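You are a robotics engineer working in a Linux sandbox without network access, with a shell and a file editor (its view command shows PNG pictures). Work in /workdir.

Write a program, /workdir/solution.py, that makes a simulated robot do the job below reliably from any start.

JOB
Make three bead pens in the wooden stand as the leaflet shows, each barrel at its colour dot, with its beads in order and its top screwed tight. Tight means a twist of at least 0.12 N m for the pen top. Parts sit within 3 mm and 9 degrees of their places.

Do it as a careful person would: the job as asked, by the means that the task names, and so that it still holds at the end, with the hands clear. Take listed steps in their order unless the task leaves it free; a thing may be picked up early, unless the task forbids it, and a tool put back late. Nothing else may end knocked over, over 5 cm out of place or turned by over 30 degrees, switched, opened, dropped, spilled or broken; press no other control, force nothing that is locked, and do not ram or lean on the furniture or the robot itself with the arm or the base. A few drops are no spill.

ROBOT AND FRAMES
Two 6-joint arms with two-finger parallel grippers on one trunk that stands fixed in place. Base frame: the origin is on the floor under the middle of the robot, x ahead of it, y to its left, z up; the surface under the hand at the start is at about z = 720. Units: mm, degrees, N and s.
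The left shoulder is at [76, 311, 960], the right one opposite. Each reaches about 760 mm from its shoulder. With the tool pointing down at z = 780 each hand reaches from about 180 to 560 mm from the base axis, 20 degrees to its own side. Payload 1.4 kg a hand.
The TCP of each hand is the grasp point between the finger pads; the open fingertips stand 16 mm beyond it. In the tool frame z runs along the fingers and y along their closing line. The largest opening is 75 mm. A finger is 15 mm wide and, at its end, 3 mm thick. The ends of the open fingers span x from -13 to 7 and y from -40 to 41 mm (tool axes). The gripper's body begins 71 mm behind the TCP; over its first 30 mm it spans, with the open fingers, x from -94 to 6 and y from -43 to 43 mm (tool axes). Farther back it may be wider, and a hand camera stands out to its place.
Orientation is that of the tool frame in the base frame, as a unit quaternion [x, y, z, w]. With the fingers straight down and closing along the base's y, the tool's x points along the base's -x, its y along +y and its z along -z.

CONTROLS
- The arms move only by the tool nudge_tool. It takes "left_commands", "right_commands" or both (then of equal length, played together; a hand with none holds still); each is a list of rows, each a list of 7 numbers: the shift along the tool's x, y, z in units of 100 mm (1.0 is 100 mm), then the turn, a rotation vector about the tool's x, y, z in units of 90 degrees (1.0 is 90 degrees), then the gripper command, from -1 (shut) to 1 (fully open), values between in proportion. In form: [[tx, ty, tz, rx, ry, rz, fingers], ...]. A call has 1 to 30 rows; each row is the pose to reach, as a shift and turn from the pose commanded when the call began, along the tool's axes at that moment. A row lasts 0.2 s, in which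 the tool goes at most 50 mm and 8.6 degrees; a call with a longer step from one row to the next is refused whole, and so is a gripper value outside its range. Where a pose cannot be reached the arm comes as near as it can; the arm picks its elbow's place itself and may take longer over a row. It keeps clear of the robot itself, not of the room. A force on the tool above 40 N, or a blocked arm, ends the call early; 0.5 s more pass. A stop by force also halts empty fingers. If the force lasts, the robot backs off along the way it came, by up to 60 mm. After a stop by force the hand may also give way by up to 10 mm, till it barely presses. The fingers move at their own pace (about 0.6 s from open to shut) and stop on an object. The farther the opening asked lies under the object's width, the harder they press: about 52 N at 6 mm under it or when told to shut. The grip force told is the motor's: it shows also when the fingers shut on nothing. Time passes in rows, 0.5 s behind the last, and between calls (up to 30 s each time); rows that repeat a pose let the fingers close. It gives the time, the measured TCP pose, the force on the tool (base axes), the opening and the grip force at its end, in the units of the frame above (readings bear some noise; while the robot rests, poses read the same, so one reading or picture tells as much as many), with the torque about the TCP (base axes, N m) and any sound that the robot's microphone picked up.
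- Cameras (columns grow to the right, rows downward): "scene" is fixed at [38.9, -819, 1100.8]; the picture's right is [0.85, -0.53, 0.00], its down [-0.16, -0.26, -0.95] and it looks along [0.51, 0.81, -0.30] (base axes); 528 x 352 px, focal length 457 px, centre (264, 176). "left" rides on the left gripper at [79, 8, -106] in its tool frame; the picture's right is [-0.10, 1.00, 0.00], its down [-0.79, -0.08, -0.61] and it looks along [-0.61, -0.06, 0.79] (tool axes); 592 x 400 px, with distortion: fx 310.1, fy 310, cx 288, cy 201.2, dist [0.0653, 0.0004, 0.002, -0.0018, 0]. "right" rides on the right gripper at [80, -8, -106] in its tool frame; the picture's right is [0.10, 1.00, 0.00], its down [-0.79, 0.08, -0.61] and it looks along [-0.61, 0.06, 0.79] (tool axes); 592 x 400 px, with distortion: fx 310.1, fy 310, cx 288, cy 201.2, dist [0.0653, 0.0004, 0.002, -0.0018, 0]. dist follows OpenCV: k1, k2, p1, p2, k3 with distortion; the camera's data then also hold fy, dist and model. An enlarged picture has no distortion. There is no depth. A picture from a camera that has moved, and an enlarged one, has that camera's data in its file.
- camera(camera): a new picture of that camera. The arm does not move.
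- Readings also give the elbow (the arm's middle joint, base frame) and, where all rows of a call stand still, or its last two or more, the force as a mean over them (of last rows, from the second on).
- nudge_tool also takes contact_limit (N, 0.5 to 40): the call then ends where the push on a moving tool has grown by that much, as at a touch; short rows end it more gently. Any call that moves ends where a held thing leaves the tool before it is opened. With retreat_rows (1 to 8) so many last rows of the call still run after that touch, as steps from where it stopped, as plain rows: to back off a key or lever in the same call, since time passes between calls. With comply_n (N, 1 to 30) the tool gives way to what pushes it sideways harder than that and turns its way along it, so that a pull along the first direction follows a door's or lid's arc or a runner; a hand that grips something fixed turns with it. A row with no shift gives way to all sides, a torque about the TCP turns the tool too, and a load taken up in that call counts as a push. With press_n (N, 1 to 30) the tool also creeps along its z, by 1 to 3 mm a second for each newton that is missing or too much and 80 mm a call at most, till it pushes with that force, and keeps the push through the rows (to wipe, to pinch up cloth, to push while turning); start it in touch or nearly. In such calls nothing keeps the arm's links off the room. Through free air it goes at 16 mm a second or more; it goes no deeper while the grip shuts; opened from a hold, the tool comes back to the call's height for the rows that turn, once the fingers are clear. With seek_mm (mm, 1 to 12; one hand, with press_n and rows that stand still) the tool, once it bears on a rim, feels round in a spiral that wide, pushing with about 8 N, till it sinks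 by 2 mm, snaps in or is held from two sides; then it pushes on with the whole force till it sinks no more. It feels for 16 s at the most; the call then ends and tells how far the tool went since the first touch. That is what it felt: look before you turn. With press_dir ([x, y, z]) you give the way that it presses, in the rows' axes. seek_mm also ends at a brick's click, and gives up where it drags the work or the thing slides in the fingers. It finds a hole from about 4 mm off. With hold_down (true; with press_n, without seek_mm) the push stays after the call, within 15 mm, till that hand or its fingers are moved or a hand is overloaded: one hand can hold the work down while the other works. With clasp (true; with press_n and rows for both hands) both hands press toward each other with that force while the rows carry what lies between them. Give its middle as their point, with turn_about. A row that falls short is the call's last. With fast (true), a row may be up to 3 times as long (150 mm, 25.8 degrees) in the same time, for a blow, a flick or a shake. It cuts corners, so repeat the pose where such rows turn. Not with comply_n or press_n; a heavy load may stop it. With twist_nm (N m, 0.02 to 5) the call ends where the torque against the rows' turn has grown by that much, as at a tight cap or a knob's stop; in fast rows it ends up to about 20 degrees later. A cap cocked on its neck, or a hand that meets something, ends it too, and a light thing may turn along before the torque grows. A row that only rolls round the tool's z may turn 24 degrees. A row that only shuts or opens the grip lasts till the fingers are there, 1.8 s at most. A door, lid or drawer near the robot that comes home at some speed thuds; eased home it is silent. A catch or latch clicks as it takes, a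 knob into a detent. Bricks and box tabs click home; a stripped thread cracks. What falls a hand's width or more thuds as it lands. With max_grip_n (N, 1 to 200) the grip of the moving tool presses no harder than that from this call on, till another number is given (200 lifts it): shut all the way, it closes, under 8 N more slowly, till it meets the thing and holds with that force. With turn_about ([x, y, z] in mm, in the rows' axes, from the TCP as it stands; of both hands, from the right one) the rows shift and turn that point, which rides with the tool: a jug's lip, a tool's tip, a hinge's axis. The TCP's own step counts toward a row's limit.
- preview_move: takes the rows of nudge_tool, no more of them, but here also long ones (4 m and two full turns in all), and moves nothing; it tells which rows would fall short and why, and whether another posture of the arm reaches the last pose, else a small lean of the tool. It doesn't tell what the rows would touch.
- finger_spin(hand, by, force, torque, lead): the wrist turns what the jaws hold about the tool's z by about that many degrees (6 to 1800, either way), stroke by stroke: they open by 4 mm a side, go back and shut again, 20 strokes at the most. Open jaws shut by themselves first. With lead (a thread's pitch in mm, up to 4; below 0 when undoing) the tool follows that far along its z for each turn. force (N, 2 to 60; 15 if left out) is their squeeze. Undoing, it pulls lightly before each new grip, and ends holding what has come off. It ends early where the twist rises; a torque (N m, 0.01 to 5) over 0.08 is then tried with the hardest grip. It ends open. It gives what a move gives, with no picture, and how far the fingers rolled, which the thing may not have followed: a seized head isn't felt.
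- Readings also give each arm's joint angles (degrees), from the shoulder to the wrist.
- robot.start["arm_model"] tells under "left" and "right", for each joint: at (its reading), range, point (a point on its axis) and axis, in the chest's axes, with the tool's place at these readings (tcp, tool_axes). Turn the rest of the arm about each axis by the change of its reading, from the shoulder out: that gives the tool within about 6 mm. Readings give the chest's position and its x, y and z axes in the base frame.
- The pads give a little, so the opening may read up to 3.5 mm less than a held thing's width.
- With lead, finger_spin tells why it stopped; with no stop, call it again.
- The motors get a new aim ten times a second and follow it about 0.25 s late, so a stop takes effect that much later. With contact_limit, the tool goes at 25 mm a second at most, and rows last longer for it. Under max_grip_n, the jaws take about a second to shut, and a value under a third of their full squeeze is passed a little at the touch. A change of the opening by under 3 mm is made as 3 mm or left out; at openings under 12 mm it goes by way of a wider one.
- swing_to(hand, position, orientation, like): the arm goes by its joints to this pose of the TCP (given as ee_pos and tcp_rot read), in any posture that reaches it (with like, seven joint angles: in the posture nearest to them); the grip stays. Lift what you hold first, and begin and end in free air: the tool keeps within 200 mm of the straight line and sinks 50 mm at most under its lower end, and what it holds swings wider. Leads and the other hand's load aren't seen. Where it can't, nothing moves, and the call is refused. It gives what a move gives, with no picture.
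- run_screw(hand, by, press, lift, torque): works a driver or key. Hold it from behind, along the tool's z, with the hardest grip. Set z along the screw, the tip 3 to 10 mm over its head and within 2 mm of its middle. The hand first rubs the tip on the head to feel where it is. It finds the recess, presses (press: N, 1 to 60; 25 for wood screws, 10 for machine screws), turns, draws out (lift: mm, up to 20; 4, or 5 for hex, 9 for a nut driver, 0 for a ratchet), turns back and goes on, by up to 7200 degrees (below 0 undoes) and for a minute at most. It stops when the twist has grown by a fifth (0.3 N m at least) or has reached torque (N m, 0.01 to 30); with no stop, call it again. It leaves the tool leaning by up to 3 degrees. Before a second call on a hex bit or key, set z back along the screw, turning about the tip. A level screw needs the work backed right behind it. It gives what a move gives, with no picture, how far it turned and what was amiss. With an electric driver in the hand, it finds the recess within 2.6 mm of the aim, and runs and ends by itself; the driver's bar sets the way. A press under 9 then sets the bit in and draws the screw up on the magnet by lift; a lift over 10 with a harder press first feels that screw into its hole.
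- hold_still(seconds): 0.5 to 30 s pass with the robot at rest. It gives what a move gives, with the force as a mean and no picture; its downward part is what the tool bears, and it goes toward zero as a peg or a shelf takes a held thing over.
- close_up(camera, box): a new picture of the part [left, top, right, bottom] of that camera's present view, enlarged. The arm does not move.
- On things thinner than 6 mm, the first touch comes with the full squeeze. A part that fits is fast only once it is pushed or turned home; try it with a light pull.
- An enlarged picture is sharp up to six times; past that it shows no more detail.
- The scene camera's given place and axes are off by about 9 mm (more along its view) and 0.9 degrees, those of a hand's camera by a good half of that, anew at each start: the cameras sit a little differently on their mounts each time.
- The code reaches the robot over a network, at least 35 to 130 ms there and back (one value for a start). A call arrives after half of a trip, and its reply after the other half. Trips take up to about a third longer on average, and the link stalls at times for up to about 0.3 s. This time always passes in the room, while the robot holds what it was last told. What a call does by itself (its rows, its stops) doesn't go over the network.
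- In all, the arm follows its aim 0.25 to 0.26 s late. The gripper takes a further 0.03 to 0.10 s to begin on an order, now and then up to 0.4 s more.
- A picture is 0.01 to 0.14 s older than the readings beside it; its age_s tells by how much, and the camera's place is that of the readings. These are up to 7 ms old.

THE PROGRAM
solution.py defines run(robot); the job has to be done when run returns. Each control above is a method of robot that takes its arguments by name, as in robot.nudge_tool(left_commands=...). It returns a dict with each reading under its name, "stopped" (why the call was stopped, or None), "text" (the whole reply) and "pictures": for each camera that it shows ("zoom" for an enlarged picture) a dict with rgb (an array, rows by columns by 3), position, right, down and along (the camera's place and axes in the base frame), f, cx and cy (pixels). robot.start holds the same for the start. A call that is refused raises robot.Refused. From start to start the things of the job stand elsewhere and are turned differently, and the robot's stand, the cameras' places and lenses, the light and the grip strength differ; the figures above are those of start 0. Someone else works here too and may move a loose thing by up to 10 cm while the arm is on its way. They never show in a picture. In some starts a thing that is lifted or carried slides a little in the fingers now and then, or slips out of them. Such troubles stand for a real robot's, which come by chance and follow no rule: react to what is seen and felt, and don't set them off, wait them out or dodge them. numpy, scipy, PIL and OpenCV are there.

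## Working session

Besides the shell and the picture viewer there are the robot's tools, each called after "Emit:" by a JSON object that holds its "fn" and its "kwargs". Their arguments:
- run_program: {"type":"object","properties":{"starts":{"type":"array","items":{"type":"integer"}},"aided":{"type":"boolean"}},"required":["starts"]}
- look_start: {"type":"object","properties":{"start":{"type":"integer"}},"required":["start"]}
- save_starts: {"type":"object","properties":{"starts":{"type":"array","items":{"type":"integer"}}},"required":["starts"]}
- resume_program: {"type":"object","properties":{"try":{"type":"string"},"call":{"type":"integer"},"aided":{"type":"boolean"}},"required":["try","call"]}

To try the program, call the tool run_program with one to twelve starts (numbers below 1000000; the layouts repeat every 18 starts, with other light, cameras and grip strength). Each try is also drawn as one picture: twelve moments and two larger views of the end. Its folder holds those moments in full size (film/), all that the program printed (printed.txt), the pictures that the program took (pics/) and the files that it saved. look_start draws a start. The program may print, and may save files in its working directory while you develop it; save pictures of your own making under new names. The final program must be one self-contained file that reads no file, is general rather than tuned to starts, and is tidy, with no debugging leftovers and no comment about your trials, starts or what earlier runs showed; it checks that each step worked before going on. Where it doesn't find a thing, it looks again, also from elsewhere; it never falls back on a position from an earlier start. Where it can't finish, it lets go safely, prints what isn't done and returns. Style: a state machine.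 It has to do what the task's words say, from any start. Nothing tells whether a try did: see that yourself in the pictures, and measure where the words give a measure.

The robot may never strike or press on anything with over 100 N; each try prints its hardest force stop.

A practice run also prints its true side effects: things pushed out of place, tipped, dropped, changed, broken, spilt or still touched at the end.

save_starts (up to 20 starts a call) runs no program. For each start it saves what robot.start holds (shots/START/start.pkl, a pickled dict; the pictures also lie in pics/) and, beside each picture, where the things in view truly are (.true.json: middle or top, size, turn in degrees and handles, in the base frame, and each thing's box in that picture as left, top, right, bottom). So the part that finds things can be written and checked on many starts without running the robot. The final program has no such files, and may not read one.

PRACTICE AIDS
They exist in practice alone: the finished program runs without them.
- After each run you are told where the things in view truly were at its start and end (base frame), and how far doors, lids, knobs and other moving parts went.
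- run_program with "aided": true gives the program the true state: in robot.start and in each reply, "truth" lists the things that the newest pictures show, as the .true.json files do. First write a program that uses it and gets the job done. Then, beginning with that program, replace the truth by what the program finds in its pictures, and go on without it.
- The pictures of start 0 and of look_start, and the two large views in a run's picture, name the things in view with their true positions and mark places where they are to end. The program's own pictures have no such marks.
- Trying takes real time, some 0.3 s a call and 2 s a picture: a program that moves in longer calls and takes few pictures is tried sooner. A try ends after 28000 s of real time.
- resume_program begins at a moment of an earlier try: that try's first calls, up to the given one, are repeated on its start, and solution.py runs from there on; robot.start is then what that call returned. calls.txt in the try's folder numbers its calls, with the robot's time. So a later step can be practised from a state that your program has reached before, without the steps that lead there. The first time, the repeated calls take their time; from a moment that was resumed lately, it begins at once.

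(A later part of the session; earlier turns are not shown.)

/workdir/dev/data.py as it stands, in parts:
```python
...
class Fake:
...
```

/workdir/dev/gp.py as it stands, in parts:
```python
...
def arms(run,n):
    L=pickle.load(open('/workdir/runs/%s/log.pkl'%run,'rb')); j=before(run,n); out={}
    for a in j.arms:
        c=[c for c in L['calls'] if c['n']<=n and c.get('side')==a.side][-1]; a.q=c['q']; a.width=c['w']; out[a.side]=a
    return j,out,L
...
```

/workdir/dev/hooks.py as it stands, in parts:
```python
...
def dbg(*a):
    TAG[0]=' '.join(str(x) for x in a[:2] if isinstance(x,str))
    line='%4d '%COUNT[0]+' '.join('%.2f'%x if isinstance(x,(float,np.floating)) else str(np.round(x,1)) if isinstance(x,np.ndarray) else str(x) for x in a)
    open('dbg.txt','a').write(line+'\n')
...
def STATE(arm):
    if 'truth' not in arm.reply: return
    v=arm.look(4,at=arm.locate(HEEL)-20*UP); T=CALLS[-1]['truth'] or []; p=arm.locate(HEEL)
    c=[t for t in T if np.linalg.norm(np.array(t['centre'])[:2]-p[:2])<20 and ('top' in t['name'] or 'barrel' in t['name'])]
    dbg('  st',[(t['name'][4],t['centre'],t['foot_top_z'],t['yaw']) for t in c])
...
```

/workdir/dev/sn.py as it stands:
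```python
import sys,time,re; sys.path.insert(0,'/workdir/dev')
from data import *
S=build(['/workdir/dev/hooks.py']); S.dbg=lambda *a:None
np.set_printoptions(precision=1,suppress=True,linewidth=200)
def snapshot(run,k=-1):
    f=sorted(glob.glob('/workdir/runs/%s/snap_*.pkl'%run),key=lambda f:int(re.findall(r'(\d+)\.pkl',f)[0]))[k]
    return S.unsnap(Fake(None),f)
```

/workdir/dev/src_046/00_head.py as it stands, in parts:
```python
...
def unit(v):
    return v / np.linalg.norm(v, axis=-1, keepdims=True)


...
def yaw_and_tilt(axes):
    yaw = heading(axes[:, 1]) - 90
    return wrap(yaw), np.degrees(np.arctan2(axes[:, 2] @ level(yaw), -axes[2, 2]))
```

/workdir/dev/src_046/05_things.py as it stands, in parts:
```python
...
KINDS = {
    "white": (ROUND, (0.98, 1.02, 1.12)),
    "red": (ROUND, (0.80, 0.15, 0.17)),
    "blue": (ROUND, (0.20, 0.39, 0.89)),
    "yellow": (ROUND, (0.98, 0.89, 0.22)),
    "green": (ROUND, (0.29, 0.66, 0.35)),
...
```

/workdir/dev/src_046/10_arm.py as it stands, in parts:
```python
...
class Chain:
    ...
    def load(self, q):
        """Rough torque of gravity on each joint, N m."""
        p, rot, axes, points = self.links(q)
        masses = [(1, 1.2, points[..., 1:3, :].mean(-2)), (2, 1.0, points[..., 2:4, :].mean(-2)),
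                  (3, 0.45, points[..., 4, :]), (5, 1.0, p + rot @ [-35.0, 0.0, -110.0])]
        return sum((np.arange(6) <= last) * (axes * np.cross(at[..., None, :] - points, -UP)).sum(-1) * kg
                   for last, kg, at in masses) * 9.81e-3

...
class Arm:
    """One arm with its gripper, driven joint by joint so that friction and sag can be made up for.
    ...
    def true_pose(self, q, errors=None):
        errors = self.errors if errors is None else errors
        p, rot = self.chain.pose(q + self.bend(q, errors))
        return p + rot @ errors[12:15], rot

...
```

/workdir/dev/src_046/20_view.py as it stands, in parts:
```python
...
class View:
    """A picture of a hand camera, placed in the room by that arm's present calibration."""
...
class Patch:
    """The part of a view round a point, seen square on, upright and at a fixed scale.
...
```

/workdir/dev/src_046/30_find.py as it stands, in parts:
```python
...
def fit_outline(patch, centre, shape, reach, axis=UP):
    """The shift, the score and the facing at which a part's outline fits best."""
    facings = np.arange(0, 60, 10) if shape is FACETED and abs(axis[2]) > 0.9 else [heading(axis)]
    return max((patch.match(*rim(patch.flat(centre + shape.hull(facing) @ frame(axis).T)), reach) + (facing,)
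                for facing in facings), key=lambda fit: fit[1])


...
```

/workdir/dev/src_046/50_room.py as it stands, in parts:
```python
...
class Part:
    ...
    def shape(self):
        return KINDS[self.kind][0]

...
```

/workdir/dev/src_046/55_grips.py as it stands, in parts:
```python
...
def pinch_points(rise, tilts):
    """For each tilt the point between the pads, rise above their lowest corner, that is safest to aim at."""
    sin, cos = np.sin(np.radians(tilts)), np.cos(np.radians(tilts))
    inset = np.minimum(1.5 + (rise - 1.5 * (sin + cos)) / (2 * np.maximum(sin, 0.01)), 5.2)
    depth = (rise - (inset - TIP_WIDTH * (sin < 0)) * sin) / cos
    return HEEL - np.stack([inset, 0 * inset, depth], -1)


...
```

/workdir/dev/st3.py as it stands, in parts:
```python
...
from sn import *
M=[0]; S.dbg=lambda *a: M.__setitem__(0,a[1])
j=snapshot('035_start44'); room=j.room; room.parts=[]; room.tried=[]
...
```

```bash
cd /workdir/dev; cat > dz.py <<'EOF'
import sys; sys.path.insert(0,'/workdir/dev')
from sn import *
def lazy(folder):
    L=pickle.load(open(folder+'/log.pkl','rb'))
    for pic in L['start']['pictures'].values():
        if pic['rgb'] is None: pic['rgb']=np.zeros((400,592,3),np.uint8)
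    robot=Fake(L['start']); arms={h:S.Arm(robot,h) for h in ('left','right')}
    files=sorted(glob.glob(folder+'/pics/*_zoom.png'),key=lambda f:int(os.path.basename(f).split('_')[0]))
    return arms,list(zip(files[-len(L['views']):],L['views']))
D=np.array([-9,-6,-3,0,3,6,9,12])
for folder in sys.argv[1:]:
    try: arms,vs=lazy(folder)
    except Exception as e: print(folder,e); continue
    st=[(int(l.split()[0]),l.split()[2],l.split()[4]) for l in open(folder+'/dbg.txt') if ' STATE ' in l]
    ms=[(f,v) for f,v in vs if v['tag']=='measure'][::2]; last=None
    for f,v in ms:
        s=[x for x in st if x[0]<v['call']][-1]
        if s==last or s[2] not in S.KINDS: continue
        last=s; arm=arms[v['side']]; arm.errors=v['errors']; arm.white=v['white']
        w=S.View(arm,v['q'],dict(v['pic'],rgb=np.array(Image.open(f).convert('RGB'))))
        p,rot=arm.true_pose(v['q']); tilt=S.yaw_and_tilt(rot)[1]; shape=S.KINDS[s[2]][0]
        c=p+rot@S.pinch_points(shape.height/2,np.array(tilt)); ray=S.unit(c-w.at)
        sc=np.array([S.fit_outline(S.Patch(w,c+d*ray,detail=6.0),c+d*ray,shape,7)[1] for d in D])
        print(folder[-12:],v['call'],'%-6s t%2d'%(s[2],tilt),'best %3d'%D[sc.argmax()],'gain %.2f'%(sc.max()-sc[3]),' '.join('%.2f'%x for x in sc),flush=True)
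EOF
sed -i 's/M.__setitem__(0,a\[1\])/M.__setitem__(0,a[1][0])/' st3.py
(nohup python3 dz.py ../runs/046_start159 ../runs/046_start14* ../runs/046_start16* ../runs/042_* > /tmp/dz.txt 2>&1 &) ; time python3 st3.py > /tmp/st3_old.txt; cat /tmp/st3_old.txt; cat /tmp/dz.txt
```

```text
365 -50 r -20 t 0   20.. -70 m 0.7 g11 p35/99 e 63 | l -20 t 0   30.. -60 m 0.4 g10 p19/99 e 72 | l -20 t 0   30.. -60 m 0.4 g10 p24/99 e 87 29.5s
365 50 r  20 t 0   60.. -30 m 0.4 g10 p24/99 e 87 | r  20 t 0   60.. -30 m 0.4 g10 p19/99 e 72 | l  20 t 0   60.. -30 m 0.7 g10 p35/99 e 63 26.9s
365 100 r  20 t 0   60.. -30 m 0.5 g 9 p27/99 e 94 | r  20 t 0   60.. -30 m 0.4 g10 p23/99 e 83 | r  10 t 0   50.. -40 m 0.4 g10 p23/99 e 66 23.1s
415 -50 r -10 t10   30.. -50 m 1.5 g 9 p66/99 e 65 | l  10 t 5   50.. -30 m 1.0 g10 p70/99 e 63 | l  10 t 0   60.. -30 m 0.3 g10 p78/99 e 70 32.8s
415 0 r -10 t 5   30.. -50 m 0.9 g10 p72/99 e 68 | l  10 t10   50.. -30 m 2.1 g 9 p63/99 e 59 | l  10 t 5   50.. -30 m 0.9 g10 p72/99 e 68 32.0s
415 100 r   0 t 0   40.. -50 m 0.2 g10 p66/99 e 78 | r -10 t 0   30.. -60 m 0.3 g10 p76/99 e 66 | r -10 t10   30.. -50 m 1.4 g 9 p67/99 e 68 25.4s
465 50 r -10 t10   30.. -50 m 1.4 g 9 p99/99 e 69 | r -20 t10   20.. -60 m 3.2 g 9 p99/99 e 52 | r 100 t40  -10..-100 m 2.8 g 8 p99/99 e 63 18.7s
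515 -100 l-100 t40   90..   0 m 3.4 g 7 p99/99 e 59 | l -30 t40  100..  70 m 8.2 g 7 p99/99 e 54 | r  90 t60  -20.. -70 m 5.0 g10 p99/99 e 64 13.4s
515 -50 l-100 t45   80..  10 m 3.5 g 9 p99/99 e 69 | r  30 t60  -70..-100 m 8.5 g 8 p99/99 e 50 | r  90 t50  -20.. -70 m 5.0 g 9 p99/99 e 62 14.1s
515 0 l-100 t45   80..  10 m 3.8 g 9 p99/99 e 58 | r  30 t60  -70..-100 m 8.7 g 7 p99/99 e 56 | r 100 t45  -10.. -80 m 3.8 g 9 p99/99 e 58 14.8s
515 100 l -90 t60   70..  20 m 5.0 g10 p99/99 e 64 | r  30 t40  -70..-100 m 8.2 g 7 p99/99 e 53 | r 100 t40    0.. -90 m 3.4 g 7 p99/99 e 59 15.5s
565 50 l -90 t60   70..  20 m 5.6 g 9 p99/99 e 59 | r  30 t40  -30.. -80 m12.3 g 1 p99/99 e 46 | r  90 t50  -20.. -70 m 4.8 g 9 p99/99 e 64 15.1s
046_start159 211 white  t29 best   3 gain 0.01 0.44 0.43 0.51 0.63 0.63 0.57 0.52 0.47
046_start159 271 blue   t33 best   3 gain 0.01 0.42 0.47 0.61 0.68 0.69 0.62 0.56 0.52
046_start159 321 purple t39 best   3 gain 0.03 0.44 0.48 0.62 0.75 0.78 0.67 0.66 0.60
046_start159 383 pink   t44 best  12 gain 0.14 0.50 0.51 0.55 0.56 0.59 0.65 0.69 0.70
046_start159 853 gold   t33 best   3 gain 0.01 0.56 0.61 0.68 0.68 0.69 0.65 0.64 0.55
046_start159 893 yellow t38 best   3 gain 0.01 0.43 0.47 0.60 0.68 0.68 0.62 0.57 0.54
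046_start159 926 white  t34 best   0 gain 0.00 0.42 0.44 0.56 0.63 0.62 0.53 0.51 0.47
046_start159 967 green  t41 best  -6 gain 0.08 0.59 0.67 0.63 0.59 0.51 0.50 0.50 0.52
046_start159 1016 teal   t34 best   0 gain 0.00 0.44 0.57 0.65 0.67 0.62 0.53 0.49 0.46
046_start159 1064 black  t44 best   3 gain 0.01 0.56 0.61 0.62 0.66 0.67 0.67 0.59 0.55
046_start159 1101 top    t34 best   0 gain 0.00 0.43 0.46 0.61 0.71 0.70 0.65 0.55 0.50
046_start159 1227 top    t38 best   6 gain 0.10 0.51 0.56 0.61 0.61 0.69 0.71 0.68 0.59
046_start140 201 white  t19 best   3 gain 0.01 0.45 0.48 0.62 0.71 0.72 0.64 0.55 0.50
046_start140 239 blue   t13 best   3 gain 0.00 0.43 0.62 0.70 0.74 0.74 0.67 0.60 0.55
046_start140 275 purple t24 best   0 gain 0.00 0.54 0.58 0.72 0.75 0.73 0.65 0.61 0.54
046_start140 322 pink   t24 best   3 gain 0.02 0.43 0.46 0.56 0.68 0.70 0.66 0.60 0.63
046_start140 366 gold   t14 best   3 gain 0.09 0.51 0.59 0.74 0.76 0.85 0.83 0.67 0.67
046_start140 417 yellow t39 best   0 gain 0.00 0.48 0.59 0.69 0.71 0.68 0.62 0.51 0.51
046_start140 467 gold   t39 best  -3 gain 0.02 0.56 0.62 0.64 0.62 0.62 0.63 0.60 0.59
046_start140 502 white  t24 best   3 gain 0.01 0.45 0.48 0.62 0.74 0.75 0.67 0.63 0.62
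046_start140 538 green  t10 best   9 gain 0.15 0.45 0.45 0.55 0.65 0.73 0.78 0.80 0.76
046_start140 597 red    t19 best   3 gain 0.02 0.49 0.60 0.71 0.78 0.79 0.69 0.56 0.50
046_start140 641 teal   t19 best   6 gain 0.10 0.52 0.55 0.58 0.73 0.81 0.83 0.75 0.63
046_start140 683 black  t39 best   3 gain 0.01 0.66 0.70 0.72 0.74 0.75 0.73 0.64 0.58
046_start140 723 top    t19 best   3 gain 0.06 0.41 0.43 0.46 0.59 0.65 0.65 0.56 0.50
046_start140 760 top    t18 best   3 gain 0.08 0.44 0.46 0.51 0.69 0.76 0.73 0.66 0.57
046_start140 934 top    t19 best   3 gain 0.12 0.45 0.50 0.50 0.62 0.74 0.69 0.63 0.56
046_start141 232 white  t29 best   0 gain 0.00 0.42 0.50 0.62 0.64 0.56 0.47 0.46 0.46
046_start141 270 blue   t34 best   3 gain 0.01 0.45 0.52 0.63 0.65 0.65 0.60 0.55 0.50
046_start141 319 purple t39 best   3 gain 0.03 0.44 0.51 0.62 0.72 0.75 0.67 0.61 0.58
046_start141 363 pink   t44 best   9 gain 0.07 0.49 0.51 0.57 0.61 0.67 0.66 0.68 0.67
046_start141 411 gold   t34 best   3 gain 0.03 0.56 0.63 0.63 0.65 0.68 0.67 0.62 0.56
046_start141 467 yellow t39 best   0 gain 0.00 0.42 0.51 0.64 0.67 0.63 0.60 0.54 0.49
046_start141 522 gold   t29 best  -3 gain 0.04 0.54 0.66 0.71 0.67 0.69 0.66 0.61 0.57
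046_start141 596 white  t35 best   0 gain 0.00 0.37 0.41 0.50 0.53 0.46 0.46 0.44 0.44
046_start141 648 green  t39 best   0 gain 0.00 0.40 0.51 0.59 0.60 0.53 0.48 0.51 0.46
046_start141 693 red    t29 best   0 gain 0.00 0.53 0.67 0.76 0.77 0.71 0.56 0.52 0.47
046_start141 762 teal   t35 best   0 gain 0.00 0.47 0.49 0.59 0.61 0.60 0.60 0.56 0.52
046_start141 813 black  t44 best   3 gain 0.01 0.58 0.60 0.64 0.67 0.68 0.66 0.59 0.54
046_start141 856 top    t29 best   3 gain 0.09 0.54 0.53 0.52 0.58 0.67 0.65 0.63 0.52
046_start141 974 top    t33 best   6 gain 0.19 0.50 0.50 0.51 0.51 0.65 0.70 0.67 0.59
046_start141 1025 top    t41 best   0 gain 0.00 0.51 0.58 0.67 0.71 0.63 0.54 0.51 0.53
046_start141 1495 top    t34 best   3 gain 0.03 0.52 0.54 0.60 0.62 0.65 0.59 0.54 0.53
046_start143 213 white  t19 best   0 gain 0.00 0.45 0.66 0.72 0.74 0.60 0.47 0.46 0.46
046_start143 259 blue   t18 best   0 gain 0.00 0.48 0.67 0.75 0.80 0.77 0.63 0.51 0.48
046_start143 303 purple t23 best   3 gain 0.03 0.48 0.52 0.66 0.82 0.84 0.74 0.65 0.64
046_start143 356 pink   t33 best  -3 gain 0.01 0.46 0.57 0.66 0.65 0.54 0.55 0.49 0.44
046_start143 387 gold   t13 best   3 gain 0.02 0.47 0.58 0.69 0.72 0.73 0.70 0.61 0.55
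046_start143 433 yellow t23 best   0 gain 0.00 0.54 0.65 0.75 0.79 0.75 0.65 0.58 0.53
046_start143 469 gold   t 9 best   3 gain 0.03 0.47 0.61 0.74 0.77 0.80 0.72 0.56 0.53
046_start143 501 white  t19 best   0 gain 0.00 0.49 0.63 0.73 0.76 0.68 0.60 0.52 0.50
046_start143 543 green  t34 best   0 gain 0.00 0.50 0.63 0.73 0.76 0.75 0.65 0.54 0.53
046_start143 585 red    t19 best   0 gain 0.00 0.49 0.65 0.76 0.82 0.82 0.68 0.55 0.51
046_start143 626 teal   t18 best   0 gain 0.00 0.44 0.57 0.73 0.74 0.74 0.64 0.50 0.48
046_start143 668 black  t24 best   0 gain 0.00 0.62 0.72 0.79 0.81 0.78 0.61 0.53 0.49
046_start143 706 top    t19 best   0 gain 0.00 0.46 0.50 0.54 0.70 0.69 0.64 0.60 0.52
046_start143 753 top    t20 best   6 gain 0.22 0.43 0.47 0.45 0.50 0.72 0.72 0.68 0.54
046_start143 799 top    t20 best   0 gain 0.00 0.56 0.52 0.69 0.81 0.77 0.71 0.64 0.52
046_start162 214 white  t28 best   0 gain 0.00 0.42 0.56 0.66 0.70 0.68 0.56 0.46 0.47
046_start162 248 blue   t22 best   0 gain 0.00 0.43 0.54 0.68 0.75 0.74 0.64 0.57 0.54
046_start162 298 purple t34 best   0 gain 0.00 0.45 0.50 0.66 0.67 0.61 0.54 0.51 0.47
046_start162 363 pink   t29 best  -3 gain 0.01 0.52 0.55 0.71 0.70 0.63 0.56 0.53 0.53
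046_start162 406 gold   t24 best   0 gain 0.00 0.50 0.62 0.66 0.68 0.60 0.55 0.57 0.58
046_start162 440 yellow t44 best   3 gain 0.00 0.42 0.49 0.60 0.66 0.66 0.60 0.58 0.53
046_start162 480 gold   t29 best   0 gain 0.00 0.55 0.67 0.73 0.75 0.72 0.60 0.54 0.55
046_start162 513 white  t34 best   3 gain 0.02 0.47 0.51 0.66 0.74 0.76 0.68 0.55 0.52
046_start162 549 green  t19 best   0 gain 0.00 0.42 0.56 0.70 0.72 0.70 0.56 0.52 0.49
046_start162 640 red    t24 best   3 gain 0.03 0.48 0.63 0.74 0.79 0.81 0.73 0.57 0.49
046_start162 679 teal   t35 best   3 gain 0.00 0.41 0.47 0.66 0.76 0.76 0.69 0.58 0.51
046_start162 723 black  t43 best   0 gain 0.00 0.60 0.63 0.67 0.70 0.68 0.65 0.60 0.56
046_start162 769 top    t29 best   3 gain 0.07 0.44 0.45 0.53 0.66 0.73 0.70 0.63 0.50
046_start162 811 top    t23 best   6 gain 0.05 0.45 0.45 0.52 0.58 0.57 0.63 0.60 0.55
046_start162 852 top    t19 best   9 gain 0.09 0.42 0.46 0.46 0.55 0.61 0.64 0.64 0.60
046_start164 209 white  t19 best   3 gain 0.01 0.40 0.46 0.63 0.73 0.74 0.64 0.58 0.51
046_start164 238 white  t18 best   3 gain 0.01 0.39 0.48 0.65 0.72 0.73 0.61 0.60 0.54
046_start164 297 white  t13 best   3 gain 0.04 0.41 0.50 0.69 0.76 0.80 0.68 0.56 0.54
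046_start164 356 blue   t18 best   0 gain 0.00 0.47 0.62 0.71 0.73 0.69 0.65 0.59 0.55
046_start164 398 purple t19 best   3 gain 0.09 0.47 0.49 0.57 0.78 0.86 0.83 0.70 0.60
046_start164 462 pink   t19 best  -3 gain 0.03 0.48 0.62 0.80 0.77 0.67 0.62 0.52 0.48
046_start164 505 gold   t 8 best   3 gain 0.02 0.45 0.54 0.65 0.77 0.79 0.74 0.62 0.64
046_start164 554 yellow t23 best   0 gain 0.00 0.47 0.58 0.71 0.78 0.74 0.61 0.57 0.53
046_start164 608 gold   t 8 best   0 gain 0.00 0.52 0.64 0.73 0.80 0.79 0.69 0.54 0.50
046_start164 649 white  t14 best   0 gain 0.00 0.45 0.65 0.74 0.75 0.65 0.49 0.48 0.46
046_start164 695 green  t 9 best   3 gain 0.00 0.51 0.63 0.78 0.85 0.85 0.65 0.57 0.51
046_start164 736 red    t19 best   0 gain 0.00 0.49 0.65 0.76 0.83 0.83 0.71 0.54 0.52
046_start164 791 teal   t18 best   3 gain 0.05 0.46 0.50 0.65 0.83 0.88 0.75 0.66 0.59
046_start164 844 black  t39 best  -3 gain 0.05 0.57 0.63 0.66 0.60 0.61 0.61 0.59 0.53
046_start164 894 top    t18 best   3 gain 0.04 0.44 0.44 0.48 0.63 0.68 0.66 0.54 0.49
046_start164 932 top    t18 best   3 gain 0.11 0.48 0.47 0.47 0.61 0.72 0.71 0.61 0.51
046_start164 1051 top    t19 best   0 gain 0.00 0.48 0.52 0.70 0.73 0.64 0.64 0.57 0.52
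042_start126 233 white  t24 best   0 gain 0.00 0.44 0.48 0.66 0.73 0.71 0.65 0.55 0.51
042_start126 279 blue   t24 best   0 gain 0.00 0.54 0.66 0.74 0.80 0.79 0.70 0.60 0.56
042_start126 324 purple t35 best   0 gain 0.00 0.47 0.57 0.68 0.69 0.63 0.53 0.51 0.46
042_start126 380 pink   t29 best   0 gain 0.00 0.48 0.54 0.65 0.68 0.63 0.55 0.57 0.52
042_start126 432 gold   t24 best   0 gain 0.00 0.52 0.62 0.69 0.72 0.69 0.59 0.61 0.62
042_start126 478 yellow t43 best   3 gain 0.01 0.46 0.49 0.58 0.65 0.66 0.62 0.58 0.57
042_start126 526 gold   t23 best   3 gain 0.04 0.50 0.62 0.69 0.75 0.78 0.78 0.67 0.60
042_start126 561 white  t34 best   0 gain 0.00 0.45 0.52 0.65 0.74 0.73 0.65 0.54 0.50
042_start126 617 green  t18 best   0 gain 0.00 0.50 0.63 0.72 0.76 0.73 0.60 0.56 0.54
042_start126 658 red    t24 best   3 gain 0.02 0.46 0.53 0.68 0.75 0.76 0.73 0.61 0.53
042_start126 703 teal   t34 best   6 gain 0.19 0.39 0.42 0.45 0.57 0.72 0.75 0.75 0.69
042_start126 758 black  t44 best   0 gain 0.00 0.59 0.61 0.64 0.65 0.65 0.62 0.56 0.53
042_start126 806 black  t45 best   0 gain 0.00 0.63 0.63 0.63 0.63 0.59 0.59 0.53 0.50
042_start126 854 top    t30 best   3 gain 0.08 0.43 0.46 0.50 0.65 0.73 0.70 0.61 0.51
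042_start126 904 top    t24 best   3 gain 0.01 0.50 0.53 0.58 0.69 0.70 0.65 0.61 0.59
042_start126 937 top    t23 best   3 gain 0.02 0.52 0.53 0.57 0.71 0.73 0.68 0.63 0.55
042_start126 1650 top    t23 best   0 gain 0.00 0.48 0.49 0.64 0.72 0.68 0.62 0.58 0.56
042_start126 1659 top    t23 best   0 gain 0.00 0.49 0.51 0.65 0.72 0.69 0.62 0.58 0.57
042_start126 1748 top    t24 best   3 gain 0.01 0.48 0.51 0.59 0.72 0.73 0.67 0.57 0.55
042_start127 224 white  t14 best   0 gain 0.00 0.41 0.57 0.69 0.69 0.64 0.53 0.49 0.51
042_start127 268 blue   t19 best   3 gain 0.03 0.49 0.65 0.75 0.83 0.86 0.80 0.63 0.56
042_start127 313 purple t29 best   0 gain 0.00 0.47 0.59 0.78 0.82 0.71 0.57 0.55 0.51
042_start127 358 pink   t29 best   6 gain 0.12 0.45 0.50 0.53 0.67 0.76 0.79 0.71 0.60
042_start127 412 gold   t 9 best   0 gain 0.00 0.46 0.58 0.69 0.71 0.69 0.59 0.60 0.62
042_start127 454 yellow t28 best   0 gain 0.00 0.49 0.65 0.74 0.76 0.75 0.68 0.59 0.50
042_start127 496 gold   t 3 best   6 gain 0.14 0.44 0.50 0.62 0.72 0.80 0.86 0.77 0.58
042_start127 540 white  t13 best   0 gain 0.00 0.43 0.57 0.69 0.71 0.64 0.53 0.52 0.51
042_start127 584 green  t 5 best   3 gain 0.01 0.47 0.55 0.71 0.78 0.79 0.72 0.57 0.57
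042_start127 638 red    t18 best   3 gain 0.01 0.43 0.57 0.67 0.72 0.73 0.70 0.57 0.53
042_start127 686 teal   t18 best   6 gain 0.03 0.41 0.50 0.65 0.71 0.74 0.74 0.68 0.59
042_start127 725 black  t34 best  -3 gain 0.03 0.58 0.64 0.68 0.65 0.61 0.55 0.58 0.58
042_start127 772 top    t19 best   0 gain 0.00 0.42 0.43 0.56 0.65 0.65 0.60 0.57 0.50
042_start127 810 top    t19 best   0 gain 0.00 0.43 0.46 0.63 0.71 0.69 0.59 0.56 0.55
042_start127 850 top    t19 best   3 gain 0.01 0.47 0.47 0.61 0.66 0.67 0.56 0.52 0.51
042_start127 1813 top    t28 best   0 gain 0.00 0.48 0.54 0.65 0.65 0.58 0.59 0.55 0.55
042_start127 1822 top    t28 best  -3 gain 0.00 0.46 0.55 0.65 0.65 0.59 0.58 0.54 0.53
042_start127 1931 top    t14 best   3 gain 0.02 0.49 0.47 0.54 0.73 0.75 0.70 0.59 0.54
042_start128 220 white  t18 best   3 gain 0.01 0.44 0.52 0.68 0.72 0.72 0.63 0.56 0.52
042_start128 275 blue   t20 best   0 gain 0.00 0.45 0.66 0.73 0.78 0.78 0.68 0.58 0.52
042_start128 334 purple t18 best   0 gain 0.00 0.61 0.74 0.79 0.79 0.69 0.55 0.52 0.51
042_start128 415 pink   t29 best   3 gain 0.03 0.44 0.48 0.66 0.76 0.79 0.70 0.58 0.56
042_start128 472 gold   t 8 best   6 gain 0.05 0.52 0.58 0.67 0.76 0.79 0.81 0.76 0.63
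042_start128 531 yellow t24 best   0 gain 0.00 0.49 0.63 0.73 0.76 0.74 0.67 0.57 0.54
042_start128 583 gold   t 7 best   3 gain 0.07 0.42 0.50 0.64 0.77 0.84 0.84 0.63 0.60
042_start128 617 white  t18 best   0 gain 0.00 0.43 0.52 0.71 0.74 0.68 0.57 0.52 0.50
042_start128 667 green  t 8 best   3 gain 0.02 0.52 0.63 0.76 0.84 0.86 0.84 0.70 0.54
042_start128 717 red    t19 best   3 gain 0.02 0.46 0.61 0.73 0.81 0.83 0.73 0.57 0.54
042_start128 773 teal   t17 best   3 gain 0.02 0.48 0.57 0.70 0.78 0.80 0.74 0.68 0.57
042_start128 845 black  t39 best   0 gain 0.00 0.48 0.51 0.54 0.55 0.53 0.49 0.46 0.45
042_start128 904 top    t18 best   3 gain 0.04 0.46 0.44 0.57 0.68 0.72 0.70 0.61 0.52
042_start128 955 top    t19 best   3 gain 0.01 0.46 0.49 0.57 0.71 0.73 0.59 0.58 0.53
042_start128 964 top    t19 best   3 gain 0.01 0.48 0.46 0.56 0.74 0.74 0.62 0.57 0.54
042_start129 254 white  t18 best   0 gain 0.00 0.43 0.47 0.63 0.69 0.63 0.54 0.52 0.49
042_start129 351 blue   t19 best   0 gain 0.00 0.51 0.67 0.79 0.84 0.76 0.63 0.57 0.61
042_start129 402 pink   t28 best   6 gain 0.16 0.50 0.51 0.54 0.66 0.79 0.82 0.74 0.55
042_start129 449 gold   t 8 best   0 gain 0.00 0.38 0.45 0.62 0.69 0.69 0.56 0.51 0.55
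042_start129 490 gold   t 4 best   3 gain 0.08 0.46 0.51 0.63 0.71 0.80 0.75 0.54 0.52
042_start129 527 white  t19 best  -3 gain 0.05 0.44 0.61 0.73 0.68 0.61 0.58 0.56 0.57
042_start129 574 red    t18 best   3 gain 0.02 0.42 0.55 0.70 0.76 0.78 0.68 0.57 0.53
042_start129 631 teal   t19 best   0 gain 0.00 0.49 0.65 0.81 0.82 0.76 0.58 0.55 0.51
042_start129 685 top    t18 best   3 gain 0.10 0.40 0.44 0.45 0.58 0.68 0.67 0.53 0.45
042_start129 729 top    t19 best   0 gain 0.00 0.42 0.42 0.53 0.68 0.66 0.58 0.51 0.48
042_start130 206 white  t19 best   0 gain 0.00 0.42 0.61 0.69 0.72 0.70 0.62 0.51 0.49
042_start130 238 blue   t19 best   0 gain 0.00 0.45 0.61 0.68 0.71 0.68 0.63 0.50 0.50
042_start130 284 purple t12 best   3 gain 0.04 0.43 0.49 0.58 0.72 0.75 0.72 0.57 0.45
042_start130 329 pink   t18 best   3 gain 0.03 0.40 0.45 0.64 0.71 0.74 0.72 0.63 0.55
042_start130 366 gold   t 8 best   6 gain 0.03 0.42 0.51 0.63 0.68 0.70 0.70 0.65 0.56
042_start130 418 yellow t19 best   3 gain 0.03 0.39 0.49 0.61 0.67 0.70 0.67 0.56 0.48
042_start130 466 gold   t 8 best   6 gain 0.08 0.43 0.54 0.67 0.73 0.77 0.82 0.72 0.52
042_start130 500 white  t18 best   0 gain 0.00 0.45 0.56 0.68 0.71 0.69 0.62 0.54 0.52
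042_start130 520 white  t18 best   0 gain 0.00 0.43 0.57 0.67 0.69 0.68 0.59 0.52 0.51
042_start130 587 green  t19 best   3 gain 0.01 0.43 0.54 0.65 0.69 0.70 0.67 0.56 0.50
042_start130 624 red    t18 best   6 gain 0.07 0.42 0.47 0.60 0.68 0.74 0.76 0.74 0.59
042_start130 669 teal   t19 best   6 gain 0.08 0.43 0.49 0.55 0.68 0.75 0.76 0.71 0.64
042_start130 708 black  t13 best   6 gain 0.09 0.46 0.48 0.62 0.67 0.74 0.76 0.66 0.51
042_start130 751 top    t19 best   3 gain 0.03 0.45 0.45 0.55 0.66 0.68 0.62 0.59 0.57
042_start130 789 top    t20 best   0 gain 0.00 0.47 0.53 0.67 0.75 0.70 0.58 0.53 0.49
042_start130 827 top    t19 best   0 gain 0.00 0.52 0.61 0.68 0.76 0.73 0.61 0.54 0.50
042_start130 969 teal   t24 best   3 gain 0.03 0.47 0.50 0.68 0.75 0.78 0.73 0.66 0.65
042_start130 1575 top    t21 best  -3 gain 0.04 0.51 0.58 0.73 0.69 0.62 0.62 0.55 0.56
042_start131 200 white  t18 best   3 gain 0.04 0.44 0.49 0.67 0.74 0.78 0.77 0.63 0.57
042_start131 239 blue   t13 best   0 gain 0.00 0.55 0.72 0.78 0.79 0.77 0.67 0.63 0.65
042_start131 296 purple t33 best   3 gain 0.05 0.43 0.49 0.62 0.75 0.80 0.73 0.63 0.56
042_start131 349 pink   t34 best   0 gain 0.00 0.43 0.49 0.61 0.64 0.59 0.56 0.52 0.49
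042_start131 394 gold   t14 best   3 gain 0.05 0.49 0.63 0.71 0.76 0.81 0.78 0.66 0.58
042_start131 447 yellow t24 best   0 gain 0.00 0.46 0.60 0.69 0.75 0.75 0.71 0.64 0.57
042_start131 495 gold   t 9 best   6 gain 0.07 0.43 0.47 0.61 0.67 0.74 0.74 0.71 0.57
042_start131 539 white  t19 best   0 gain 0.00 0.42 0.57 0.68 0.70 0.67 0.60 0.52 0.49
042_start131 582 green  t 5 best   3 gain 0.03 0.54 0.64 0.76 0.83 0.85 0.74 0.58 0.53
042_start131 631 red    t20 best   3 gain 0.01 0.46 0.64 0.70 0.75 0.76 0.71 0.61 0.57
042_start131 674 teal   t19 best   3 gain 0.07 0.48 0.52 0.67 0.81 0.88 0.84 0.71 0.63
042_start131 718 black  t23 best   3 gain 0.05 0.50 0.63 0.72 0.74 0.79 0.78 0.74 0.66
042_start131 759 top    t19 best   3 gain 0.03 0.46 0.49 0.59 0.69 0.72 0.69 0.61 0.54
042_start131 808 top    t20 best   3 gain 0.03 0.46 0.44 0.51 0.69 0.72 0.65 0.60 0.54
042_start131 856 top    t25 best   0 gain 0.00 0.52 0.56 0.68 0.69 0.63 0.62 0.59 0.53
042_start132 211 white  t18 best   0 gain 0.00 0.47 0.56 0.74 0.77 0.77 0.62 0.55 0.50
042_start132 249 blue   t19 best   0 gain 0.00 0.46 0.68 0.73 0.73 0.65 0.55 0.51 0.49
042_start132 286 purple t44 best  -3 gain 0.01 0.52 0.62 0.71 0.70 0.59 0.55 0.56 0.54
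042_start132 339 pink   t23 best   0 gain 0.00 0.49 0.49 0.63 0.70 0.68 0.54 0.53 0.52
042_start132 377 gold   t 8 best   3 gain 0.08 0.48 0.57 0.69 0.76 0.84 0.76 0.55 0.53
042_start132 419 yellow t18 best   3 gain 0.01 0.44 0.55 0.65 0.74 0.75 0.65 0.56 0.53
042_start132 462 gold   t 8 best   0 gain 0.00 0.43 0.61 0.71 0.73 0.73 0.62 0.56 0.53
042_start132 504 white  t19 best   0 gain 0.00 0.48 0.55 0.71 0.77 0.72 0.62 0.58 0.53
042_start132 635 green  t29 best   0 gain 0.00 0.54 0.65 0.76 0.82 0.78 0.59 0.55 0.50
042_start132 679 red    t19 best   0 gain 0.00 0.52 0.65 0.73 0.75 0.72 0.60 0.54 0.48
042_start132 728 teal   t18 best   3 gain 0.03 0.43 0.46 0.63 0.74 0.77 0.70 0.67 0.57
042_start132 767 black  t13 best   0 gain 0.00 0.45 0.54 0.69 0.70 0.70 0.57 0.53 0.55
042_start132 806 top    t23 best   6 gain 0.08 0.48 0.48 0.51 0.58 0.66 0.66 0.63 0.57
042_start132 856 top    t23 best   0 gain 0.00 0.48 0.52 0.56 0.76 0.75 0.62 0.56 0.53
042_start132 904 top    t19 best   3 gain 0.05 0.45 0.45 0.48 0.64 0.69 0.64 0.54 0.53
042_start133 208 white  t18 best   0 gain 0.00 0.43 0.58 0.71 0.76 0.75 0.65 0.55 0.55
042_start133 260 blue   t39 best  -3 gain 0.07 0.65 0.75 0.78 0.71 0.61 0.53 0.55 0.55
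042_start133 316 purple t24 best   0 gain 0.00 0.54 0.65 0.75 0.79 0.76 0.66 0.59 0.60
042_start133 359 pink   t33 best   3 gain 0.02 0.39 0.44 0.62 0.69 0.72 0.57 0.57 0.52
042_start133 396 gold   t 7 best   3 gain 0.03 0.42 0.51 0.63 0.71 0.74 0.73 0.58 0.60
042_start133 448 yellow t24 best   6 gain 0.04 0.48 0.49 0.65 0.77 0.81 0.82 0.69 0.60
042_start133 491 gold   t 7 best   3 gain 0.03 0.39 0.48 0.59 0.66 0.69 0.67 0.57 0.53
042_start133 533 white  t18 best   0 gain 0.00 0.43 0.46 0.59 0.71 0.71 0.61 0.52 0.50
042_start133 577 green  t 9 best   0 gain 0.00 0.51 0.66 0.75 0.78 0.76 0.69 0.55 0.54
042_start133 620 red    t19 best   3 gain 0.03 0.51 0.57 0.71 0.80 0.83 0.77 0.59 0.54
042_start133 668 teal   t18 best   6 gain 0.12 0.42 0.50 0.58 0.69 0.80 0.81 0.73 0.63
042_start133 714 black  t24 best   3 gain 0.02 0.43 0.51 0.65 0.70 0.72 0.69 0.53 0.52
042_start133 759 black  t24 best   3 gain 0.02 0.48 0.57 0.68 0.72 0.75 0.70 0.57 0.57
042_start133 827 black  t24 best   0 gain 0.00 0.52 0.67 0.74 0.76 0.75 0.71 0.55 0.57
042_start133 857 black  t24 best   9 gain 0.04 0.44 0.44 0.43 0.42 0.42 0.44 0.46 0.46
042_start133 913 top    t19 best   6 gain 0.16 0.39 0.43 0.42 0.51 0.64 0.67 0.64 0.52
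042_start133 958 top    t18 best   3 gain 0.03 0.55 0.54 0.60 0.72 0.75 0.70 0.64 0.58
042_start133 1011 top    t19 best   3 gain 0.01 0.56 0.56 0.69 0.77 0.79 0.72 0.65 0.58
042_start134 214 white  t18 best   3 gain 0.05 0.42 0.46 0.61 0.68 0.72 0.70 0.56 0.48
042_start134 249 blue   t18 best   0 gain 0.00 0.42 0.55 0.69 0.75 0.72 0.65 0.53 0.49
042_start134 295 purple t 7 best   0 gain 0.00 0.40 0.47 0.63 0.71 0.69 0.60 0.46 0.46
042_start134 343 pink   t18 best   3 gain 0.02 0.46 0.48 0.66 0.73 0.76 0.68 0.53 0.51
042_start134 383 gold   t 7 best   3 gain 0.00 0.39 0.48 0.63 0.69 0.70 0.66 0.53 0.54
042_start134 425 yellow t19 best   0 gain 0.00 0.41 0.49 0.64 0.70 0.70 0.62 0.54 0.50
042_start134 463 gold   t 8 best   3 gain 0.02 0.39 0.46 0.60 0.69 0.72 0.69 0.57 0.55
042_start134 505 white  t13 best   3 gain 0.03 0.45 0.51 0.70 0.79 0.82 0.74 0.54 0.53
042_start134 539 green  t19 best   3 gain 0.04 0.45 0.54 0.66 0.76 0.80 0.73 0.60 0.51
042_start134 580 red    t34 best   3 gain 0.07 0.41 0.46 0.58 0.65 0.71 0.61 0.51 0.51
042_start134 623 teal   t18 best   3 gain 0.07 0.41 0.46 0.62 0.74 0.81 0.76 0.62 0.55
042_start134 666 black  t 8 best   3 gain 0.03 0.42 0.49 0.61 0.68 0.72 0.68 0.55 0.52
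042_start134 716 top    t18 best   3 gain 0.06 0.46 0.44 0.46 0.64 0.70 0.65 0.59 0.55
042_start134 762 top    t29 best   3 gain 0.02 0.46 0.51 0.65 0.76 0.78 0.69 0.51 0.49
042_start134 811 top    t19 best   0 gain 0.00 0.46 0.51 0.62 0.73 0.71 0.59 0.58 0.59
042_start134 852 top    t19 best   0 gain 0.00 0.50 0.55 0.64 0.75 0.73 0.62 0.60 0.56
042_start135 208 white  t18 best   0 gain 0.00 0.45 0.54 0.73 0.78 0.73 0.55 0.51 0.48
042_start135 252 blue   t20 best   0 gain 0.00 0.49 0.68 0.75 0.79 0.74 0.57 0.49 0.48
042_start135 303 purple t23 best   6 gain 0.12 0.46 0.50 0.54 0.71 0.81 0.83 0.65 0.59
042_start135 360 pink   t26 best   3 gain 0.03 0.43 0.43 0.55 0.66 0.69 0.61 0.55 0.55
042_start135 398 gold   t13 best   3 gain 0.00 0.42 0.54 0.68 0.75 0.75 0.70 0.53 0.54
042_start135 464 yellow t24 best   0 gain 0.00 0.45 0.60 0.70 0.73 0.70 0.58 0.50 0.49
042_start135 505 gold   t 9 best   0 gain 0.00 0.46 0.54 0.65 0.69 0.67 0.56 0.54 0.56
042_start135 548 white  t18 best   0 gain 0.00 0.48 0.53 0.71 0.76 0.71 0.52 0.48 0.46
042_start135 594 green  t34 best  -3 gain 0.08 0.55 0.70 0.74 0.66 0.58 0.58 0.54 0.58
042_start135 633 red    t18 best   3 gain 0.00 0.48 0.64 0.74 0.77 0.77 0.60 0.52 0.51
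042_start135 675 teal   t18 best   3 gain 0.08 0.45 0.48 0.63 0.71 0.79 0.73 0.67 0.54
042_start135 731 black  t23 best  -9 gain 0.11 0.61 0.58 0.49 0.50 0.47 0.49 0.51 0.55
042_start135 795 top    t18 best   3 gain 0.10 0.44 0.48 0.48 0.61 0.71 0.67 0.55 0.49
042_start135 842 top    t19 best   9 gain 0.21 0.45 0.48 0.50 0.52 0.49 0.63 0.72 0.71
042_start135 863 top    t20 best  12 gain 0.17 0.44 0.46 0.52 0.54 0.56 0.57 0.70 0.71
042_start135 1906 top    t33 best   3 gain 0.02 0.49 0.51 0.56 0.70 0.72 0.68 0.60 0.52
042_start136 215 white  t19 best   3 gain 0.02 0.46 0.52 0.67 0.75 0.77 0.65 0.53 0.48
042_start136 266 blue   t23 best   3 gain 0.03 0.48 0.54 0.71 0.79 0.82 0.74 0.58 0.52
042_start136 303 purple t28 best   3 gain 0.05 0.45 0.48 0.62 0.72 0.77 0.72 0.56 0.56
042_start136 390 pink   t33 best   0 gain 0.00 0.41 0.50 0.66 0.68 0.60 0.51 0.48 0.48
042_start136 438 gold   t24 best   3 gain 0.01 0.45 0.52 0.65 0.69 0.70 0.66 0.56 0.57
042_start136 482 yellow t29 best   0 gain 0.00 0.46 0.54 0.72 0.78 0.77 0.66 0.55 0.53
042_start136 543 gold   t13 best   3 gain 0.07 0.47 0.58 0.71 0.77 0.83 0.82 0.63 0.56
042_start136 579 white  t24 best   3 gain 0.06 0.45 0.48 0.57 0.70 0.76 0.72 0.61 0.52
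042_start136 625 green  t29 best   0 gain 0.00 0.50 0.60 0.72 0.79 0.76 0.63 0.57 0.56
042_start136 667 red    t19 best   3 gain 0.03 0.47 0.52 0.68 0.75 0.78 0.74 0.61 0.54
042_start136 711 teal   t23 best   3 gain 0.06 0.50 0.50 0.60 0.73 0.80 0.74 0.60 0.59
042_start136 759 black  t29 best   3 gain 0.01 0.60 0.66 0.73 0.77 0.78 0.65 0.55 0.54
042_start136 800 top    t19 best   6 gain 0.17 0.46 0.47 0.47 0.52 0.60 0.69 0.67 0.62
042_start136 850 top    t25 best   0 gain 0.00 0.45 0.51 0.63 0.70 0.64 0.61 0.59 0.55
042_start136 901 top    t30 best   9 gain 0.15 0.44 0.47 0.46 0.48 0.58 0.59 0.62 0.60
042_start137 296 white  t 7 best   0 gain 0.00 0.45 0.62 0.72 0.77 0.72 0.56 0.50 0.51
042_start137 340 blue   t19 best   0 gain 0.00 0.46 0.58 0.73 0.77 0.75 0.64 0.58 0.49
042_start137 438 purple t35 best   6 gain 0.00 0.41 0.49 0.59 0.63 0.60 0.64 0.59 0.55
042_start137 566 pink   t18 best   3 gain 0.03 0.47 0.49 0.66 0.70 0.73 0.69 0.59 0.54
042_start137 610 gold   t 8 best   3 gain 0.01 0.42 0.50 0.62 0.68 0.68 0.62 0.50 0.50
042_start137 650 yellow t18 best   0 gain 0.00 0.55 0.68 0.76 0.78 0.76 0.64 0.53 0.50
042_start137 698 gold   t 0 best  -3 gain 0.03 0.48 0.57 0.63 0.60 0.59 0.56 0.52 0.50
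042_start137 782 white  t19 best   0 gain 0.00 0.45 0.59 0.70 0.76 0.72 0.55 0.50 0.46
042_start137 864 green  t43 best   0 gain 0.00 0.50 0.67 0.74 0.77 0.72 0.60 0.51 0.51
042_start137 909 red    t19 best   0 gain 0.00 0.54 0.71 0.75 0.77 0.71 0.57 0.49 0.46
042_start137 973 teal   t23 best   0 gain 0.00 0.52 0.72 0.81 0.82 0.71 0.58 0.56 0.53
042_start137 1140 black  t 8 best   6 gain 0.05 0.47 0.51 0.67 0.76 0.80 0.80 0.60 0.53
042_start137 1268 top    t23 best   3 gain 0.01 0.42 0.42 0.54 0.69 0.70 0.59 0.56 0.52
042_start137 1350 top    t19 best   0 gain 0.00 0.41 0.44 0.63 0.75 0.73 0.61 0.51 0.50
042_start137 1359 top    t19 best   0 gain 0.00 0.40 0.47 0.63 0.77 0.74 0.61 0.52 0.50
042_start137 1478 top    t19 best   3 gain 0.01 0.42 0.45 0.58 0.70 0.71 0.56 0.51 0.50
042_start137 1539 top    t18 best   3 gain 0.01 0.42 0.45 0.61 0.71 0.72 0.58 0.54 0.50
042_start137 1644 top    t19 best   0 gain 0.00 0.46 0.49 0.64 0.76 0.74 0.61 0.60 0.52
042_start137 1663 top    t19 best   0 gain 0.00 0.47 0.48 0.65 0.75 0.73 0.58 0.58 0.51
042_start137 1750 top    t10 best   3 gain 0.01 0.44 0.45 0.57 0.67 0.68 0.66 0.53 0.48
042_start137 1793 top    t18 best   3 gain 0.07 0.44 0.47 0.48 0.62 0.69 0.67 0.52 0.52
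real	4m22.254s
user	4m16.857s
sys	0m3.300s
```

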